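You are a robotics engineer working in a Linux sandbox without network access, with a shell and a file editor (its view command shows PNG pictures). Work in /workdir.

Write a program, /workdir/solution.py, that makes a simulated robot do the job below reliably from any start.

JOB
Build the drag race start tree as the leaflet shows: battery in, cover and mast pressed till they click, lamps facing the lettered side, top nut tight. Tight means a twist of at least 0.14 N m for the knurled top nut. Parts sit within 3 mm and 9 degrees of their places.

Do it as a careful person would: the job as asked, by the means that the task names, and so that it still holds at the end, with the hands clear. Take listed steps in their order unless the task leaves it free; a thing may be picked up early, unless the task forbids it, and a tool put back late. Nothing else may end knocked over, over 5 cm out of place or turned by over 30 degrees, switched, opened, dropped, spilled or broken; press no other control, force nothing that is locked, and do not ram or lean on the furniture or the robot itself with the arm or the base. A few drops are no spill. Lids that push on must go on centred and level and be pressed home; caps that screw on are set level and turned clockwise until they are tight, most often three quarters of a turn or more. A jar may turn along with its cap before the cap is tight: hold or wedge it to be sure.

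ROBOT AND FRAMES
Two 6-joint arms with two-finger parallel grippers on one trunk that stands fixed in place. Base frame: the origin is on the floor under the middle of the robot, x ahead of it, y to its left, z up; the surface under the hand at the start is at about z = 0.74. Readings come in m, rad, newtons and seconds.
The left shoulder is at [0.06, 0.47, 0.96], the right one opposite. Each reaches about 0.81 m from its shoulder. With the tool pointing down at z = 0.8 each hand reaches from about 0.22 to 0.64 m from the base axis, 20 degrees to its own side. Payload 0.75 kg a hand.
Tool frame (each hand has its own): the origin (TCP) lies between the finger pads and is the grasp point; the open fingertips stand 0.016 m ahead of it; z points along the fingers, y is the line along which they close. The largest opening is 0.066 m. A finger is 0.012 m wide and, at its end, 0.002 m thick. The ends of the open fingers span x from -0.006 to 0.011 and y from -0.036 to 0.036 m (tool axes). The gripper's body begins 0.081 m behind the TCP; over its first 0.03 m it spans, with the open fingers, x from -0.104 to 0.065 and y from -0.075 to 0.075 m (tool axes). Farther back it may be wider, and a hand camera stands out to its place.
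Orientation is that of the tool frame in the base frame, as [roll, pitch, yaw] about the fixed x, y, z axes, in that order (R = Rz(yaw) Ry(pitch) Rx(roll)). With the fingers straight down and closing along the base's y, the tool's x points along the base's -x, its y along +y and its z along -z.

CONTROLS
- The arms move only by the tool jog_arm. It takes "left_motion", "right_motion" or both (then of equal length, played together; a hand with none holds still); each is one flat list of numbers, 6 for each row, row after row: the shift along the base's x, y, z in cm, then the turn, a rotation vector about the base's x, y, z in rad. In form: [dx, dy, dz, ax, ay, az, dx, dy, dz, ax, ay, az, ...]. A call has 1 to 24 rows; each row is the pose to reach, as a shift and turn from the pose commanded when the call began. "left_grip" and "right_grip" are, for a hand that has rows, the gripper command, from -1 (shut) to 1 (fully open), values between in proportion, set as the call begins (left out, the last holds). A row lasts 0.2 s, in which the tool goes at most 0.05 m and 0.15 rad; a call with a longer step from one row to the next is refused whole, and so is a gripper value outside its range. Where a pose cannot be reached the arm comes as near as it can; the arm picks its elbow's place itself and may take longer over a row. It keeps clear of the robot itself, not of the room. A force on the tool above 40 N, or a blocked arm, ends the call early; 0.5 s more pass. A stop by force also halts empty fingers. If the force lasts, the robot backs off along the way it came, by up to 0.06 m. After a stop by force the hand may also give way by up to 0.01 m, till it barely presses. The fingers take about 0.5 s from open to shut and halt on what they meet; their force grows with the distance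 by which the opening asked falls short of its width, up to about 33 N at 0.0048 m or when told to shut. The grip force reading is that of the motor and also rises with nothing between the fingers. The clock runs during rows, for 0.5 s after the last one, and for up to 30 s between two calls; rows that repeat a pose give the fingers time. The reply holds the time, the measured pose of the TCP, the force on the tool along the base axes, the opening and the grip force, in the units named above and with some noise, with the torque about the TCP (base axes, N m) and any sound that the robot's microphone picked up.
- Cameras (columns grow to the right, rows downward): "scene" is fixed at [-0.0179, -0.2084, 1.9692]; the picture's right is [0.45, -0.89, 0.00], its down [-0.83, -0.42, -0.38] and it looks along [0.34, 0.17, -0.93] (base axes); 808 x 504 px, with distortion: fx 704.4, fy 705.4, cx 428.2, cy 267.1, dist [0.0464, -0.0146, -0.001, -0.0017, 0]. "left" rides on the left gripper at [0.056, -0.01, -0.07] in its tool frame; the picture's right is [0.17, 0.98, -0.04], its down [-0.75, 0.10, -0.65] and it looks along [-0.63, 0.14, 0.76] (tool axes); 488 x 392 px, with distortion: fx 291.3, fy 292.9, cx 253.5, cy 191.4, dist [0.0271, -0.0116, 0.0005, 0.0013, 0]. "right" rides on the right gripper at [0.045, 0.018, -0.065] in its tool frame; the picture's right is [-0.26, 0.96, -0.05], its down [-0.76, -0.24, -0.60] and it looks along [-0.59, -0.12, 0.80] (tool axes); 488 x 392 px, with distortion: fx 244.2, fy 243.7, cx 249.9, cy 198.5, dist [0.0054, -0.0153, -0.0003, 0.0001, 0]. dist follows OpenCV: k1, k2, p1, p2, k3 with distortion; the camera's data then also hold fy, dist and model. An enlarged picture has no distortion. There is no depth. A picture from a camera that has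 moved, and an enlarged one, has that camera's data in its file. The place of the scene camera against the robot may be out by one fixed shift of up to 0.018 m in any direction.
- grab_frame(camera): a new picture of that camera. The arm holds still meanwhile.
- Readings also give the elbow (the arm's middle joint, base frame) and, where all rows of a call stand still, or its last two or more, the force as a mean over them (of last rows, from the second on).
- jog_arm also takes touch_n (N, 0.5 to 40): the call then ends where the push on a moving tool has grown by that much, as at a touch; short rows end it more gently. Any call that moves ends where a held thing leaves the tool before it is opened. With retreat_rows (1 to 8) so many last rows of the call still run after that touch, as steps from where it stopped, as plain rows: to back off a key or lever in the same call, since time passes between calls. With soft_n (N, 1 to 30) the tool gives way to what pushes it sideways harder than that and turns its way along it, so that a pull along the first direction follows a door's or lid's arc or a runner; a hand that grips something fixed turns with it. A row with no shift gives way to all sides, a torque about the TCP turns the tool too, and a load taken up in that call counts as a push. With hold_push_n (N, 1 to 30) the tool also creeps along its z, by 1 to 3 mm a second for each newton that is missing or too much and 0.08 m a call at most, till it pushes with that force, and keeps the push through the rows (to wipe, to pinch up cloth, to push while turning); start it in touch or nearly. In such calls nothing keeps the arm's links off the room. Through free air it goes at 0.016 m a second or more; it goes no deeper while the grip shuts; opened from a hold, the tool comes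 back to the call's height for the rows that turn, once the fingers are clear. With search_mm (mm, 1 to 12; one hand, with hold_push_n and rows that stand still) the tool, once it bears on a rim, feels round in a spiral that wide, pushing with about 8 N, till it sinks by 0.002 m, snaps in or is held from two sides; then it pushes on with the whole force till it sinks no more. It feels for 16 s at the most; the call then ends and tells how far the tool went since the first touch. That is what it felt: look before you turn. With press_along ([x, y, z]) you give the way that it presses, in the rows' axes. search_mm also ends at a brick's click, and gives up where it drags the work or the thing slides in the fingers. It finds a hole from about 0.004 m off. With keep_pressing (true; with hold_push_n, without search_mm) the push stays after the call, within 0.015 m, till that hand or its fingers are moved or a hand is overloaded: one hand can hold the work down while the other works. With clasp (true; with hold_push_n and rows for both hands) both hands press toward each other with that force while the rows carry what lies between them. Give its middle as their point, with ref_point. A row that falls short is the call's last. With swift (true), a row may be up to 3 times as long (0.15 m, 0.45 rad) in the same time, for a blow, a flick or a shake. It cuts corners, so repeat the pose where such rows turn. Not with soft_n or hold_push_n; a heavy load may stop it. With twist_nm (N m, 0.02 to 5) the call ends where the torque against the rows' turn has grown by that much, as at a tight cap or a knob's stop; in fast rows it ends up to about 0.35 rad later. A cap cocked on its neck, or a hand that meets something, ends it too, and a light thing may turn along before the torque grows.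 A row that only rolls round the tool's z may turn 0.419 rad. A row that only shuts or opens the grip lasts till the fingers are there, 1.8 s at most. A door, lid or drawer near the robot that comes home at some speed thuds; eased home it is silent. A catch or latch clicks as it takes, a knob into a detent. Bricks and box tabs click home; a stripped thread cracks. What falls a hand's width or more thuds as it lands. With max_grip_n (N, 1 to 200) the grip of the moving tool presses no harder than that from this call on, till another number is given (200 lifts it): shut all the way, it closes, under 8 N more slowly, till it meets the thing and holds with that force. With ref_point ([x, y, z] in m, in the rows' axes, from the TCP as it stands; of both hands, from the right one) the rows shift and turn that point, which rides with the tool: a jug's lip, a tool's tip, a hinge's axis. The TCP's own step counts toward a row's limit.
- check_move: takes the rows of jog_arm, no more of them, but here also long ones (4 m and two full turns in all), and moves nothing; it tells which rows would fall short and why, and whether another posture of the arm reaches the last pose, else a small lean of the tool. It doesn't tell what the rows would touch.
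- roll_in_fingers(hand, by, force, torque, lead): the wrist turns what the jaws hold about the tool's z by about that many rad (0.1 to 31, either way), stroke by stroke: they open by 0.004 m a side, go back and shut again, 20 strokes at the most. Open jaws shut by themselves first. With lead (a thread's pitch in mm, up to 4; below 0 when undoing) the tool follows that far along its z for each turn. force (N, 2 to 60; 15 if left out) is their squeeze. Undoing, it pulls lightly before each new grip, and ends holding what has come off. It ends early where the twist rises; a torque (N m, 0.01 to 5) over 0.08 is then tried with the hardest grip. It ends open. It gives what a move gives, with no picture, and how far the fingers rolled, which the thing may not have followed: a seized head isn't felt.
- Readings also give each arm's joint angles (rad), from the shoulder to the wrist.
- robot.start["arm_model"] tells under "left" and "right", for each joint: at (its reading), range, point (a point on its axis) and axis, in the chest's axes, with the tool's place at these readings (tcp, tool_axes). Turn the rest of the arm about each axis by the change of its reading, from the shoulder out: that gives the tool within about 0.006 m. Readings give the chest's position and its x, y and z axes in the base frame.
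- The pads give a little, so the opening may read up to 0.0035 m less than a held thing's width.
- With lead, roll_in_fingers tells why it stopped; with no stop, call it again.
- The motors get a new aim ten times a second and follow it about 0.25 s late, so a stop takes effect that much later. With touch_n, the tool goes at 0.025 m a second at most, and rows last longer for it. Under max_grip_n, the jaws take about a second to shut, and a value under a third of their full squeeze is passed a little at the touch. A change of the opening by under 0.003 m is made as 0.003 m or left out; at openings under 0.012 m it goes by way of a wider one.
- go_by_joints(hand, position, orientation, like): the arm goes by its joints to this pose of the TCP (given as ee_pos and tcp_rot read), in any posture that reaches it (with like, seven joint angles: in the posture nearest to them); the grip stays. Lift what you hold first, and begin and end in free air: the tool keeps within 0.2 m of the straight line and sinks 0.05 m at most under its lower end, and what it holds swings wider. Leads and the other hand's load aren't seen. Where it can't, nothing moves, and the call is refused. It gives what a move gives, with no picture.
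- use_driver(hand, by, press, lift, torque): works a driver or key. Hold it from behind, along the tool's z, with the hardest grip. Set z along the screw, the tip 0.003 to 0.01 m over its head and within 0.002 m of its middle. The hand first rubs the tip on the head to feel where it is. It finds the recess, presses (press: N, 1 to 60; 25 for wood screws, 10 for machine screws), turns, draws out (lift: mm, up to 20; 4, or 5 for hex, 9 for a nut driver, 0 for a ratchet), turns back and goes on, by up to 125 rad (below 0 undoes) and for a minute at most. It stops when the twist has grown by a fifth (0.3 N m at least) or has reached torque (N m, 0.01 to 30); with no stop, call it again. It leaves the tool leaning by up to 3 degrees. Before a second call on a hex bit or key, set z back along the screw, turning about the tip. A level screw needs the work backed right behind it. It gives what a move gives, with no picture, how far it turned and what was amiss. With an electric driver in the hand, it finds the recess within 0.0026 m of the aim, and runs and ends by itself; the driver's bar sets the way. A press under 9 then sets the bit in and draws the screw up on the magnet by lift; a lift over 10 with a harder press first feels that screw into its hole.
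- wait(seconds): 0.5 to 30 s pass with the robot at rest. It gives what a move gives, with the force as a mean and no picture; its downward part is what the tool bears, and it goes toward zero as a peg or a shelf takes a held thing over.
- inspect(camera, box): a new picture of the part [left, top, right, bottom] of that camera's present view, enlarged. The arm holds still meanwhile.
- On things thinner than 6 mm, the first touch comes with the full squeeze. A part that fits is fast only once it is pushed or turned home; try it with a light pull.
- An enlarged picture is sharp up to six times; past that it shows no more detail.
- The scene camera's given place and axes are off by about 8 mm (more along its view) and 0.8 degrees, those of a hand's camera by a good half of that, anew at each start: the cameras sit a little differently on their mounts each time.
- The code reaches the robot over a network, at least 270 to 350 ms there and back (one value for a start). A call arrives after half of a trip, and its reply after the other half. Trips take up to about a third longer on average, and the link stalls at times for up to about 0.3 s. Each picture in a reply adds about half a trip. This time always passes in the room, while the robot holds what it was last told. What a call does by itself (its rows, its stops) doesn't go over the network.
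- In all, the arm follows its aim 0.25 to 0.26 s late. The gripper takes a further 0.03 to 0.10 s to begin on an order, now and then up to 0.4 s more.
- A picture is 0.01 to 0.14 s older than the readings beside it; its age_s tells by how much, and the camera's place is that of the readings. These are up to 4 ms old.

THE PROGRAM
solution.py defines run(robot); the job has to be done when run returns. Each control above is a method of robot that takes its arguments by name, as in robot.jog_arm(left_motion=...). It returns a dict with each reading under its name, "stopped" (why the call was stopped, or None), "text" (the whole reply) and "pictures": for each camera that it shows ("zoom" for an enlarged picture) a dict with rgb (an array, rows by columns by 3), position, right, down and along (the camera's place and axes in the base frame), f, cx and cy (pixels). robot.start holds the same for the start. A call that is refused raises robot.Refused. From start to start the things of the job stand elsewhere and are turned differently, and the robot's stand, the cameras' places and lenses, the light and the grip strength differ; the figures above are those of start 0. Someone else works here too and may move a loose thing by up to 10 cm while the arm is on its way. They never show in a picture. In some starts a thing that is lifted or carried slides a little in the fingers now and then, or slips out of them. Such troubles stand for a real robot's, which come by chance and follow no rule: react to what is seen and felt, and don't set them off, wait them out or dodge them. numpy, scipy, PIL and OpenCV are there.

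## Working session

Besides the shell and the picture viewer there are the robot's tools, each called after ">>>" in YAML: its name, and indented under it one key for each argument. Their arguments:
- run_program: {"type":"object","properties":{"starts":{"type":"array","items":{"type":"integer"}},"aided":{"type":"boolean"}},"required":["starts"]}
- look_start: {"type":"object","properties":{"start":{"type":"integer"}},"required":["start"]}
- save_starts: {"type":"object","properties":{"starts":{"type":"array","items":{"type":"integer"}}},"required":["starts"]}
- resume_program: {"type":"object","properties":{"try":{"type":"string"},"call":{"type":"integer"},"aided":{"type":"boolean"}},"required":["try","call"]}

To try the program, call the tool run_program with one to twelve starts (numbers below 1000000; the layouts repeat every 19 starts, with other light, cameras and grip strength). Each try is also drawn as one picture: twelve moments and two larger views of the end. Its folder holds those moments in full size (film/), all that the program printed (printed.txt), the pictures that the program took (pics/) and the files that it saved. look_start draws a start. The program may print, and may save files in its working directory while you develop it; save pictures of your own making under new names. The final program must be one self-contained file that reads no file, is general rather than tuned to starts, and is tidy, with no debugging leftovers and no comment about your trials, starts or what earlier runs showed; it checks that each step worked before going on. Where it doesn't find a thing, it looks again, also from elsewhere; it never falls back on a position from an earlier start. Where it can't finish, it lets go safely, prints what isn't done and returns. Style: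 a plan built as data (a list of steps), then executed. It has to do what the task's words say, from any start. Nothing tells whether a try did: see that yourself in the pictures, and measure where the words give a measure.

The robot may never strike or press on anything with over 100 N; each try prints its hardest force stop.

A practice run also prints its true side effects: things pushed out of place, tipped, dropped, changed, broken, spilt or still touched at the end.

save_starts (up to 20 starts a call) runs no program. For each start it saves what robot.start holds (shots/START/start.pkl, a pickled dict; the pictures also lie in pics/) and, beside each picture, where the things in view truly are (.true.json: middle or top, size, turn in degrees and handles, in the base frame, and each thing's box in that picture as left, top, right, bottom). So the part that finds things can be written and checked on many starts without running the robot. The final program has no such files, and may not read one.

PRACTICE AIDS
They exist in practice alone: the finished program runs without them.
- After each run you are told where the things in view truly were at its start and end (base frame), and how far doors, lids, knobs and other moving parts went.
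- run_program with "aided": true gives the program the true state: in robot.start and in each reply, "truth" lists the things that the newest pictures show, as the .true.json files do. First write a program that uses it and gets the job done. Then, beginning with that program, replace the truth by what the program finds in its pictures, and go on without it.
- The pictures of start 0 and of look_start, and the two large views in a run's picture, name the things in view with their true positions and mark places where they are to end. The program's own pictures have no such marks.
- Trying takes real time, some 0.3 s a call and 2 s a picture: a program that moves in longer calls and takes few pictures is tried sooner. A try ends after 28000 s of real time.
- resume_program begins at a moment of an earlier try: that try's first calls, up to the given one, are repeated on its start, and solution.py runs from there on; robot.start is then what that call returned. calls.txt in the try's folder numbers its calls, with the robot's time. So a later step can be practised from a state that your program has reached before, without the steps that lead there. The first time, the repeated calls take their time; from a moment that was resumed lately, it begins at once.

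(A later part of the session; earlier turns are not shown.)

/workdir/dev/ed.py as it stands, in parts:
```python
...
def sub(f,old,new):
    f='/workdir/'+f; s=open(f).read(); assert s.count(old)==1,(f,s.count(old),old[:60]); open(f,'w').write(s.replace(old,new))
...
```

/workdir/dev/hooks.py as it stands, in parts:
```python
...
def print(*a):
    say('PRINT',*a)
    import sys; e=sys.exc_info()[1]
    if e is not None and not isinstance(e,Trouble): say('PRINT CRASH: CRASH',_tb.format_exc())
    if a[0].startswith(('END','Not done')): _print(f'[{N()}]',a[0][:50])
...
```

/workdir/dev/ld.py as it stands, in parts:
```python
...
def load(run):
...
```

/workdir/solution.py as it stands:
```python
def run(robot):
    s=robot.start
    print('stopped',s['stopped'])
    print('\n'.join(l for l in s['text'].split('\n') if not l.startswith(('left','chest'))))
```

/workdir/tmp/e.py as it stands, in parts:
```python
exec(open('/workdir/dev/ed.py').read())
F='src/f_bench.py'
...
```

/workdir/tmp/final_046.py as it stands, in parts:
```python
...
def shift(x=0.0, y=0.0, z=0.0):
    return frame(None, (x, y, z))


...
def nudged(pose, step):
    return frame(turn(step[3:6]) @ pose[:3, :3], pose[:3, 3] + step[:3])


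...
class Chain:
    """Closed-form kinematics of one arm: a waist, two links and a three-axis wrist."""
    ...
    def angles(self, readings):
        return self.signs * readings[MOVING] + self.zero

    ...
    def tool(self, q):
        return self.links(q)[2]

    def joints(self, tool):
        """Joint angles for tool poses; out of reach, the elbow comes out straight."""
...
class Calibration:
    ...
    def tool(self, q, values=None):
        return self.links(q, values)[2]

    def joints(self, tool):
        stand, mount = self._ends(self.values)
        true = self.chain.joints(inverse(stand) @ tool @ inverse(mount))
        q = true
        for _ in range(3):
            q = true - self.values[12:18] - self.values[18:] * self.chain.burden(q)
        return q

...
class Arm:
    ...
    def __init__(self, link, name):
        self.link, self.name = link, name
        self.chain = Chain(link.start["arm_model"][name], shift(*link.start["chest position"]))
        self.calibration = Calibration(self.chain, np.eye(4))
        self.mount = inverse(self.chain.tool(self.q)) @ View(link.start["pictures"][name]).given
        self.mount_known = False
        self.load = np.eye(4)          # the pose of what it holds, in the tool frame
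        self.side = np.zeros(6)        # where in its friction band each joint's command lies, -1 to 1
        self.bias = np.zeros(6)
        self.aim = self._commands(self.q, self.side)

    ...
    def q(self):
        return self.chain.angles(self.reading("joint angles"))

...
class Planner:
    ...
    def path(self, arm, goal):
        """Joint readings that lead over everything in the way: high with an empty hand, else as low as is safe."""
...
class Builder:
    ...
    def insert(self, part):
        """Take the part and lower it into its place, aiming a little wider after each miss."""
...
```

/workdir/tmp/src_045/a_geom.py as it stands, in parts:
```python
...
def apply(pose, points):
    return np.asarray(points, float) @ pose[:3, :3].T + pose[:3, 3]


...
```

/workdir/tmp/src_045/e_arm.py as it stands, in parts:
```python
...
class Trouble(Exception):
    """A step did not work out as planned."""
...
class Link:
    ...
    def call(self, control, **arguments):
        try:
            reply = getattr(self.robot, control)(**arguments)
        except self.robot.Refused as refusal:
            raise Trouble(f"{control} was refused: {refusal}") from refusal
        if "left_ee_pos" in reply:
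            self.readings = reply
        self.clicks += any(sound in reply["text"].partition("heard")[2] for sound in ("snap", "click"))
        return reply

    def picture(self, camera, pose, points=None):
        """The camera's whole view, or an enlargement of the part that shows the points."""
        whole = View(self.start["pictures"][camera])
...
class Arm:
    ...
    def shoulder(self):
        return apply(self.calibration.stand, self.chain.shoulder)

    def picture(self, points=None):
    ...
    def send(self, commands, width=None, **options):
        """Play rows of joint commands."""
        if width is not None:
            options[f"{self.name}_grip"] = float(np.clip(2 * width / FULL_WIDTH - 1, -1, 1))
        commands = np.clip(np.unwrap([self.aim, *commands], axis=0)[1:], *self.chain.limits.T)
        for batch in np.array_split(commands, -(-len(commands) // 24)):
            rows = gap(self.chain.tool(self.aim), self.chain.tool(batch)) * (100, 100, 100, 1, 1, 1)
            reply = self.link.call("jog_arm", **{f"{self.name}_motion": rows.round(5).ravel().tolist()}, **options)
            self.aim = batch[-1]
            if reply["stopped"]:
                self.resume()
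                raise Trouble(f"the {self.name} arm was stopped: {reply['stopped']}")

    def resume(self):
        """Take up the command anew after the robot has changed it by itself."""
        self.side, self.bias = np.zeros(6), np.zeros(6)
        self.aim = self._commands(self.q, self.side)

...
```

>>> resume_program:
  try: "046_start295"
  call: 456

```text
start 295: the program ran to its end; ended at 1241 s after 0 calls; force stops 0; side effects: tree lamp is still touched; picture: runs/049_start295/film.png
truly, at the start (base frame, m): start tree base middle [0.5, 0.0, 0.764], turned 6.0 degrees; block battery middle [0.455, 0.189, 0.753], turned -50.0 degrees; red lamp pod middle [0.534, 0.152, 0.755], turned 87.0 degrees; green lamp pod middle [0.568, -0.117, 0.755], turned -51.0 degrees; amber lamp pod middle [0.348, 0.1, 0.755], turned -87.0 degrees; amber lamp pod middle [0.4, -0.172, 0.755], turned 108.0 degrees; amber lamp pod middle [0.373, 0.19, 0.755], turned -166.0 degrees; white lamp pod middle [0.468, -0.111, 0.755], turned 17.0 degrees; battery cover middle [0.375, -0.084, 0.756], turned -90.0 degrees; square mast middle [0.56, -0.207, 0.832], turned -88.0 degrees; knurled top nut middle [0.431, -0.296, 0.755], turned -101.0 degrees; boxed car middle [0.469, -0.444, 0.761], turned 39.0 degrees; start tree leaflet middle [0.746, -0.029, 0.875], turned -88.0 degrees
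truly, at the end (base frame, m): start tree base middle [0.424, -0.078, 0.764], turned 5.0 degrees; block battery middle [0.465, -0.075, 0.774], turned 5.0 degrees; red lamp pod middle [0.394, -0.084, 0.795], turned 5.0 degrees; amber lamp pod middle [0.394, -0.084, 0.838], turned 6.0 degrees; amber lamp pod middle [0.4, -0.172, 0.755], turned 108.0 degrees; amber lamp pod middle [0.354, 0.018, 0.946], turned 92.0 degrees; white lamp pod middle [0.406, -0.241, 0.755], turned -117.0 degrees; battery cover middle [0.466, -0.074, 0.775], turned 5.0 degrees; square mast middle [0.393, -0.081, 0.845], turned 5.0 degrees; knurled top nut middle [0.431, -0.296, 0.755], turned -101.0 degrees; start tree leaflet middle [0.746, -0.029, 0.875], turned -88.0 degrees
truly, parts that move: flat teal box inner wall turns from 90 (shut) to 0 (open) degrees: 0 at the start, 0 to 0 on the way, 0 at the end; flat teal box wall top turns from 90 (shut) to 0 (open) degrees: -0 at the start, -0 to -0 on the way, -0 at the end; flat teal box front wall turns from 90 (shut) to 0 (open) degrees: -0 at the start, -0 to -0 on the way, -0 at the end; flat teal box left front ear turns from 90 (shut) to 0 (open) degrees: -0 at the start, -0 to -0 on the way, -0 at the end; flat teal box left side turns from 90 (shut) to 0 (open) degrees: 0 at the start, 0 to 0 on the way, 0 at the end; flat teal box left back ear turns from 90 (shut) to 0 (open) degrees: 0 at the start, 0 to 0 on the way, 0 at the end; flat teal box right front ear turns from 90 (shut) to 0 (open) degrees: -0 at the start, -0 to -0 on the way, -0 at the end; flat teal box right side turns from 90 (shut) to 0 (open) degrees: 0 at the start, 0 to 0 on the way, 0 at the end
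stopped None
time: 1241.0
right_ee_pos: [0.3534, 0.0169, 0.9566]
right_tcp_rot: [-3.121, -0.042, -1.496]
right_ft_force: [-1.7, -5.2, 0.4]
right_moment: [0.03, -0.11, -0.07]
right_width: 0.0218
right_grip_force: 22.9
right_joint angles: [1.044, 1.012, 0.0, 0.26, -0.045, 1.892, -0.618]
right_elbow: [0.204, -0.223, 1.0681]
right hand out of reach, approached as far as the arm can: row 9 (row 9: the arm is stretched; short by 0.009 m and 0.0 rad)
right joints allow a turn about the tool's z of: [3.665, -2.443]
```

```bash
cd /workdir && cp tmp/final_046.py solution.py; grep -h "!jog_arm" runs/0*/trace.txt | sed 's/^\[[0-9]*\] *//' | sed 's/[0-9.]\+/N/g' | sort | uniq -c | sort -rn | head -30; grep -l "out of reach" runs/0*/trace.txt | tail -20; grep "out of reach" runs/0[23]*/trace.txt | cut -c1-260 | tail -20
```

```text
    436 !jog_arm: None | stops so far: N, the hardest at N N
    152 !jog_arm: None | heard: snap
      9 !jog_arm: stopped in row N (right hand): the held thing left the tool; the commanded pose is now the measured one | stopped in row N (right hand): the held thing left the tool; the commanded pose is now the measured one
      9 !jog_arm: None | heard: thud
      8 !jog_arm: stopped in row N (right hand): the arm was blocked; the commanded pose is now the measured one | stopped in row N (right hand): the arm was blocked; the commanded pose is now the measured one
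      7 !jog_arm: stopped in row N (right hand): the force on the tool passed its limit at N N (the readings are from after the stop); the commanded pose is now the measured one | stops so far: N, the hardest at N N / stopped in row N (right hand): the force on the tool passed its limit at N N (the readings are from after the stop); the commanded pose is now the measured one
      5 !jog_arm: stopped in row N (left hand): the held thing left the tool; the commanded pose is now the measured one | stopped in row N (left hand): the held thing left the tool; the commanded pose is now the measured one
      5 !jog_arm: None | left hand out of reach, approached as far as the arm can: row N (row N: the arm would meet the robot's body; short by N m and N rad)
      2 !jog_arm: stopped in row N (left hand): the force on the tool passed its limit at N N (the readings are from after the stop); the commanded pose is now the measured one | stops so far: N, the hardest at N N / stopped in row N (left hand): the force on the tool passed its limit at N N (the readings are from after the stop); the commanded pose is now the measured one
      2 !jog_arm: None | the right tool went since the first touch: [-N, N, -N]
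      2 !jog_arm: None | the right tool went since the first touch: [-N, -N, -N]
      2 !jog_arm: None | heard: snap / stops so far: N, the hardest at N N
      1 !jog_arm: stopped in row N (right hand): the torque grew by the amount asked; the commanded pose is now the measured one | stopped in row N (right hand): the torque grew by the amount asked; the commanded pose is now the measured one
      1 !jog_arm: stopped in row N (right hand): the held thing left the tool; the commanded pose is now the measured one | stops so far: N, the hardest at N N / stopped in row N (right hand): the held thing left the tool; the commanded pose is now the measured one
      1 !jog_arm: stopped in row N (right hand): the force on the tool passed its limit at N N (the readings are from after the stop); the commanded pose is now the measured one | stopped in row N (right hand): the force on the tool passed its limit at N N (the readings are from after the stop); the commanded pose is now the measured one
      1 !jog_arm: None | left hand out of reach, approached as far as the arm can: row N (row N: the arm is stretched; short by N m and N rad)
      1 !jog_arm: None | left hand out of reach, approached as far as the arm can: row N (row N: joint N at its end (N is at the shoulder); short by N m and N rad)
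      1 !jog_arm: None | heard: thud, thud
runs/012_start1/trace.txt
runs/029_start236/trace.txt
runs/043_start265/trace.txt
runs/029_start236/trace.txt:[472]    !jog_arm: None | left hand out of reach, approached as far as the arm can: row 13 (row 13: the arm is stretched; short by 0.011 m and 0.017 rad)
```

```bash
cd /workdir && grep -B4 -A4 "out of reach" runs/043_start265/trace.txt runs/029_start236/trace.txt | cut -c1-230; grep "out of reach" runs/012_start1/trace.txt | cut -c1-200; cat > tmp/elb.py <<'E'
import pickle,glob,numpy as np,sys
sys.path.insert(0,'/workdir')
exec(open('/workdir/tmp/final_046.py').read())
np.set_printoptions(precision=3,suppress=True,linewidth=170)
out=[]
for d in sorted(glob.glob('/workdir/runs/0[23]*/log.pkl')):
    try:
        L=pickle.load(open(d,'rb')); S=pickle.load(open(d.replace('log','start'),'rb')); ST=pickle.load(open(d.replace('log','states'),'rb'))
    except Exception as e: continue
    if L[0][2]['time']>0: continue
    for ai,name in enumerate(('left','right')):
        ch=Chain(S['arm_model'][name],shift(*S['chest position']))
        for n,(c,kw,r) in enumerate(L):
            if c=='jog_arm' and f'{name}_motion' in kw and (n-1) in ST:
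                try: aim=ST[n-1][4+ai]['aim']
                except Exception: continue
                rows=np.array(kw[f'{name}_motion']).reshape(-1,6)/(100,100,100,1,1,1)
                t=ch.tool(aim); T=np.array([nudged(t,x) for x in rows]); q=ch.joints(T)
                if q[:,2].min()<0.3:
                    out.append((q[:,2].min(),d[14:26],n,name,int(q[:,2].argmin())+1,len(q),round(ch.angles(np.array(r[f'{name}_joint angles']))[2],3),round(q[-1,2],3),'REACH' if 'out of reach' in r['text'] else ''))
print(ch.limits,ch.upper,ch.fore,ch.zero)
out.sort()
for o in out[:40]: print('%.3f'%o[0],*o[1:])
print(len(out))
E
OMP_NUM_THREADS=1 timeout 500 python3 tmp/elb.py
```

```text
runs/043_start265/trace.txt-[264]   refit base True 0.77/198 [ 0.2  0.4 -0.  -0.  -0.   0.5]
runs/043_start265/trace.txt-[264]   SEAT cover 0.93/718 [-2.  -0.5  1.1  0.   0.8 -0.5]
runs/043_start265/trace.txt-[264] PRESSHOME
runs/043_start265/trace.txt-[277]   home_in 12 calls [ -3.5   5.2 -20.8   1.6   1.4   0.2]
runs/043_start265/trace.txt:[280]    !jog_arm: None | left hand out of reach, approached as far as the arm can: row 3 (row 3: joint 2 at its end (1 is at the shoulder); short by 0.007 m and 0.017 rad)
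runs/043_start265/trace.txt-[282] PRINT press the cover on till it clicks: the cover did not click
runs/043_start265/trace.txt-[285] SEARCH
runs/043_start265/trace.txt-[286]     learn [ 0.2 -0.2 -0.7  0.1 -0.   0. ] unc 0.5
runs/043_start265/trace.txt-[287]   refit base True 0.75/276 [-1.5 -0.1 -0.  -0.  -0.  -0. ]
--
runs/029_start236/trace.txt-[471]     learn [ 0.7  0.3  0.2  0.  -0.1  0. ] unc 0.7
runs/029_start236/trace.txt-[471]   refit white pod True 0.92/254 [ 1.  -0.8 -0.  -0.  -0.   0.5]
runs/029_start236/trace.txt-[471] SEARCH
runs/029_start236/trace.txt-[471] PICK white pod right w22 tilt0 cost1.6
runs/029_start236/trace.txt:[472]    !jog_arm: None | left hand out of reach, approached as far as the arm can: row 13 (row 13: the arm is stretched; short by 0.011 m and 0.017 rad)
runs/029_start236/trace.txt-[479]     learn [ 0.3 -0.1  0.6  0.1  0.1  0. ] unc 0.6
runs/029_start236/trace.txt-[479]   refit white pod True 0.95/318 [ 0.1 -0.1 -0.   0.  -0.   0. ]
runs/029_start236/trace.txt-[488]   home_in 8 calls [-0.3 -0.6 -0.1 -0.1  0.  -0. ]
runs/029_start236/trace.txt-[490] gripped w 20.2 32.9
[19]    !jog_arm: None | left hand out of reach, approached as far as the arm can: row 2 (row 2: the arm would meet the robot's body; short by 0.017 m and 0.052 rad)
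[25]    !jog_arm: None | left hand out of reach, approached as far as the arm can: row 2 (row 2: the arm would meet the robot's body; short by 0.017 m and 0.035 rad)
[26]    !jog_arm: None | left hand out of reach, approached as far as the arm can: row 1 (row 1: the arm would meet the robot's body; short by 0.025 m and 0.052 rad)
[31]    !jog_arm: None | left hand out of reach, approached as far as the arm can: row 20 (row 20: the arm would meet the robot's body; short by 0.007 m and 0.0 rad)
[32]    !jog_arm: None | left hand out of reach, approached as far as the arm can: row 1 (row 1: the arm would meet the robot's body; short by 0.042 m and 0.0 rad)
[[-3.054  3.054]
 [-1.62   1.417]
 [-0.161  2.911]
 [-3.055  3.054]
 [-1.833  2.198]
 [-3.053  3.055]] 0.3058188679594509 0.30007004182357155 [ 0.     0.196 -0.196 -0.    -0.001  0.001]
0.000 027_start208 149 left 7 19 0.099 0.055 
0.000 027_start208 293 left 1 8 0.157 0.015 
0.000 027_start208 294 left 6 8 0.113 0.002 
0.000 027_start217 141 left 10 22 0.542 0.532 
0.000 028_start218 178 left 8 18 0.425 0.326 
0.000 028_start219 262 right 1 4 0.098 0.003 
0.000 037_start260 251 left 8 23 0.418 0.385 
0.000 037_start270 351 right 11 22 0.619 0.603 
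0.001 026_start201 178 left 12 22 0.583 0.576 
0.001 027_start218 47 left 7 18 0.623 0.625 
0.001 033_start268 116 left 12 22 0.418 0.409 
0.002 025_start4/l 432 right 7 18 0.608 0.577 
0.002 027_start208 295 left 6 8 0.102 0.004 
0.002 033_start257 483 right 7 15 0.31 0.3 
0.002 027_start208 292 left 4 8 0.113 0.012 
0.002 029_start219 86 right 9 18 0.43 0.446 
0.003 029_start236 193 left 9 19 0.262 0.212 
0.003 033_start257 339 right 9 16 0.247 0.251 
0.003 029_start236 166 left 9 20 0.459 0.472 
0.003 028_start218 112 left 11 19 0.282 0.058 
0.003 037_start262 502 right 9 23 0.19 0.201 
0.003 028_start219 260 right 8 10 0.14 0.003 
0.004 033_start255 477 left 9 19 0.237 0.201 
0.004 029_start236 103 left 11 22 0.582 0.57 
0.004 027_start208 147 left 8 23 0.191 0.157 
0.004 028_start219 261 right 1 2 0.14 0.004 
0.004 028_start219 263 right 2 19 0.603 0.6 
0.004 028_start219 319 right 3 19 0.604 0.6 
0.004 028_start219 205 right 7 16 0.14 0.083 
0.004 027_start208 179 left 3 19 0.165 0.174 
0.004 028_start219 318 right 2 4 0.074 0.004 
0.004 033_start257 429 right 7 15 0.3 0.305 
0.005 027_start207 166 right 10 23 0.524 0.534 
0.005 027_start207 389 right 10 17 0.177 0.126 
0.005 033_start255 180 left 9 20 0.469 0.461 
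0.005 025_start0/l 125 right 11 22 0.635 0.654 
0.005 028_start219 180 right 6 14 0.016 0.071 
0.005 027_start207 378 right 8 23 0.582 0.547 
0.005 028_start219 83 right 10 19 0.449 0.438 
0.005 029_start219 385 right 11 22 0.555 0.528 
242
```

```bash
cd /workdir && md5sum solution.py && grep -n "def nudged" -A8 src/a_geom.py && grep -n "\.shoulder" src/*.py | grep -v "chain.shoulder\|self.shoulder" ; cat > tmp/elb2.py <<'E'
import pickle,glob,numpy as np,sys
exec(open('/workdir/tmp/final_046.py').read())
np.set_printoptions(precision=3,suppress=True,linewidth=170)
for d,n,ai in (('037_start260',251,0),('037_start270',351,1),('037_start262',502,1),('033_start268',116,0),('033_start257',483,1),('029_start236',472,0)):
    ST=pickle.load(open(f'/workdir/runs/{d}/states.pkl','rb'))
    c=ST[n-1][6+ai]; a=ST[n-1][4+ai]['aim']
    out=c['stand'][:3,:3]@np.array([np.cos(a[0]),np.sin(a[0]),0])
    print(d,'stand shift mm',c['values'][:3]*1000,'outward %.1f'%(c['values'][:3]@out*1000),'elbow zero %.3f give %.3f'%(c['values'][14],c['values'][20]))
E
OMP_NUM_THREADS=1 timeout 300 python3 tmp/elb2.py
```

```text
2c17326ee744e7ba4205a44a177a9ba3  solution.py
79:def nudged(pose, step):
80-    return frame(turn(step[3:6]) @ pose[:3, :3], pose[:3, 3] + step[:3])
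81-
82-
83-def wrap(angle, period=2 * np.pi):
84-    return (angle + period / 2) % period - period / 2
85-
86-
87-def norm(vectors):
src/g_plan.py:167:        builder = min(self.bench.arms, key=lambda arm: norm(arm.shoulder - socket))
src/g_plan.py:175:                own, other = (norm((spots - one.shoulder)[:, :2]) for one in (arm, builder))
src/g_plan.py:288:        arms = sorted(bench.arms, key=lambda arm: norm(arm.shoulder - bench.mast.place))
src/g_plan.py:289:        by_mast, by_other = (abs(norm((sockets - arm.shoulder)[:, :2]) - 0.435) < 0.1 for arm in arms)
src/g_plan.py:323:        near = np.clip(arm.shoulder[:2], low, high)
src/g_plan.py:325:            way = spot - arm.shoulder[:2]
src/g_plan.py:326:            spot = arm.shoulder[:2] + unit(way) * np.clip(norm(way), 0.3, 0.5)
src/g_plan.py:373:            self.strain(entry[0], shift(z=HOVER) @ entry[1]), norm(entry[0].shoulder - seat[:3, 3])))
src/g_plan.py:379:        wrist = pose[:3, 3] - arm.chain.hand * pose[:3, 2] - arm.shoulder
037_start260 stand shift mm [-10.98   12.674   1.047] outward -16.2 elbow zero -0.012 give -0.011
037_start270 stand shift mm [-16.33  -11.691   6.033] outward -19.6 elbow zero 0.011 give -0.013
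037_start262 stand shift mm [ -8.456 -14.257  -4.679] outward -16.4 elbow zero 0.000 give -0.007
033_start268 stand shift mm [-16.122  13.725   9.093] outward -18.8 elbow zero 0.003 give 0.001
033_start257 stand shift mm [-11.003  -8.835   7.829] outward -13.4 elbow zero -0.001 give -0.007
029_start236 stand shift mm [-15.107  11.647   2.56 ] outward -18.2 elbow zero 0.012 give -0.011
```

```bash
cd /workdir && cat > tmp/elb3.py <<'E'
import pickle,glob,numpy as np
exec(open('/workdir/tmp/final_046.py').read())
np.set_printoptions(precision=1,suppress=True,linewidth=170)
V=[]
for d in sorted(glob.glob('/workdir/runs/03[37]*/states.pkl')):
    ST=pickle.load(open(d,'rb')); s=ST[max(ST)]
    V.append(np.r_[s[6]['values'][:3],s[7]['values'][:3]]*1000)
V=np.array(V); print(len(V),V.mean(0),V.std(0),np.abs(V).max(0))
E
OMP_NUM_THREADS=1 timeout 300 python3 tmp/elb3.py
```

```text
24 [ 2.1  0.8  3.6  2.5 -0.5  3.7] [14.   9.9  6.1 12.8  9.6  6.7] [27.3 21.1 17.6 38.7 20.2 16.9]
```

```bash
cd /workdir && cat > tmp/edit.py <<'E'
exec(open('dev/ed.py').read())
sub('src/e_arm.py','''        return apply(self.calibration.stand, self.chain.shoulder)
''','''        return apply(self.calibration.stand, self.chain.shoulder) + self.calibration.values[:3]
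''')
sub('src/e_arm.py','''            reply = self.link.call("jog_arm", **{f"{self.name}_motion": rows.round(5).ravel().tolist()}, **options)
            self.aim = batch[-1]
            if reply["stopped"]:
                self.resume()
                raise Trouble(f"the {self.name} arm was stopped: {reply['stopped']}")
''','''            try:
                self.link.call("jog_arm", **{f"{self.name}_motion": rows.round(5).ravel().tolist()}, **options)
            except Trouble:
                self.resume()
                raise
            self.aim = batch[-1]
''')
sub('src/e_arm.py','''for sound in ("snap", "click"))
        return reply
''','''for sound in ("snap", "click"))
        if reply.get("stopped") or "out of reach" in reply["text"]:
            raise Trouble(f"{control} ended early: {reply.get('stopped') or 'out of reach'}")
        return reply
''')
E
python3 tmp/edit.py && diff -r src tmp/src_045; python3 - <<'E'
import pickle
# does an inspect right after a stopped call repeat the stop?
import glob
for d in sorted(glob.glob('/workdir/runs/0[23]*/log.pkl')):
    L=pickle.load(open(d,'rb'))
    for n,(c,kw,r) in enumerate(L):
        if c=='inspect' and (r.get('stopped') or 'reach' in r['text']): print(d,n,r.get('stopped'),r['text'][:200])
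print([ (k) for k in [r for c,kw,r in L if c=='inspect'][0]], [r for c,kw,r in L if c=='inspect'][0]['text'])
E
cat src/[a-y]_*.py > solution.py; python3 dev/lint.py solution.py; cp solution.py tmp/final_050.py; md5sum solution.py
```

```text
diff -r src/e_arm.py tmp/src_045/e_arm.py
149,150d148
<         if reply.get("stopped") or "out of reach" in reply["text"]:
<             raise Trouble(f"{control} ended early: {reply.get('stopped') or 'out of reach'}")
201c199
<         return apply(self.calibration.stand, self.chain.shoulder) + self.calibration.values[:3]
---
>         return apply(self.calibration.stand, self.chain.shoulder)
221,225c219
<             try:
<                 self.link.call("jog_arm", **{f"{self.name}_motion": rows.round(5).ravel().tolist()}, **options)
<             except Trouble:
<                 self.resume()
<                 raise
---
>             reply = self.link.call("jog_arm", **{f"{self.name}_motion": rows.round(5).ravel().tolist()}, **options)
226a221,223
>             if reply["stopped"]:
>                 self.resume()
>                 raise Trouble(f"the {self.name} arm was stopped: {reply['stopped']}")
['stopped', 'text', '1.01 times; it has an f, cx and cy of its own', 'pictures'] 1.01 times; it has an f, cx and cy of its own
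longest line 136
e90cbb9c6a02dd62ef9214802ee319ca  solution.py
```

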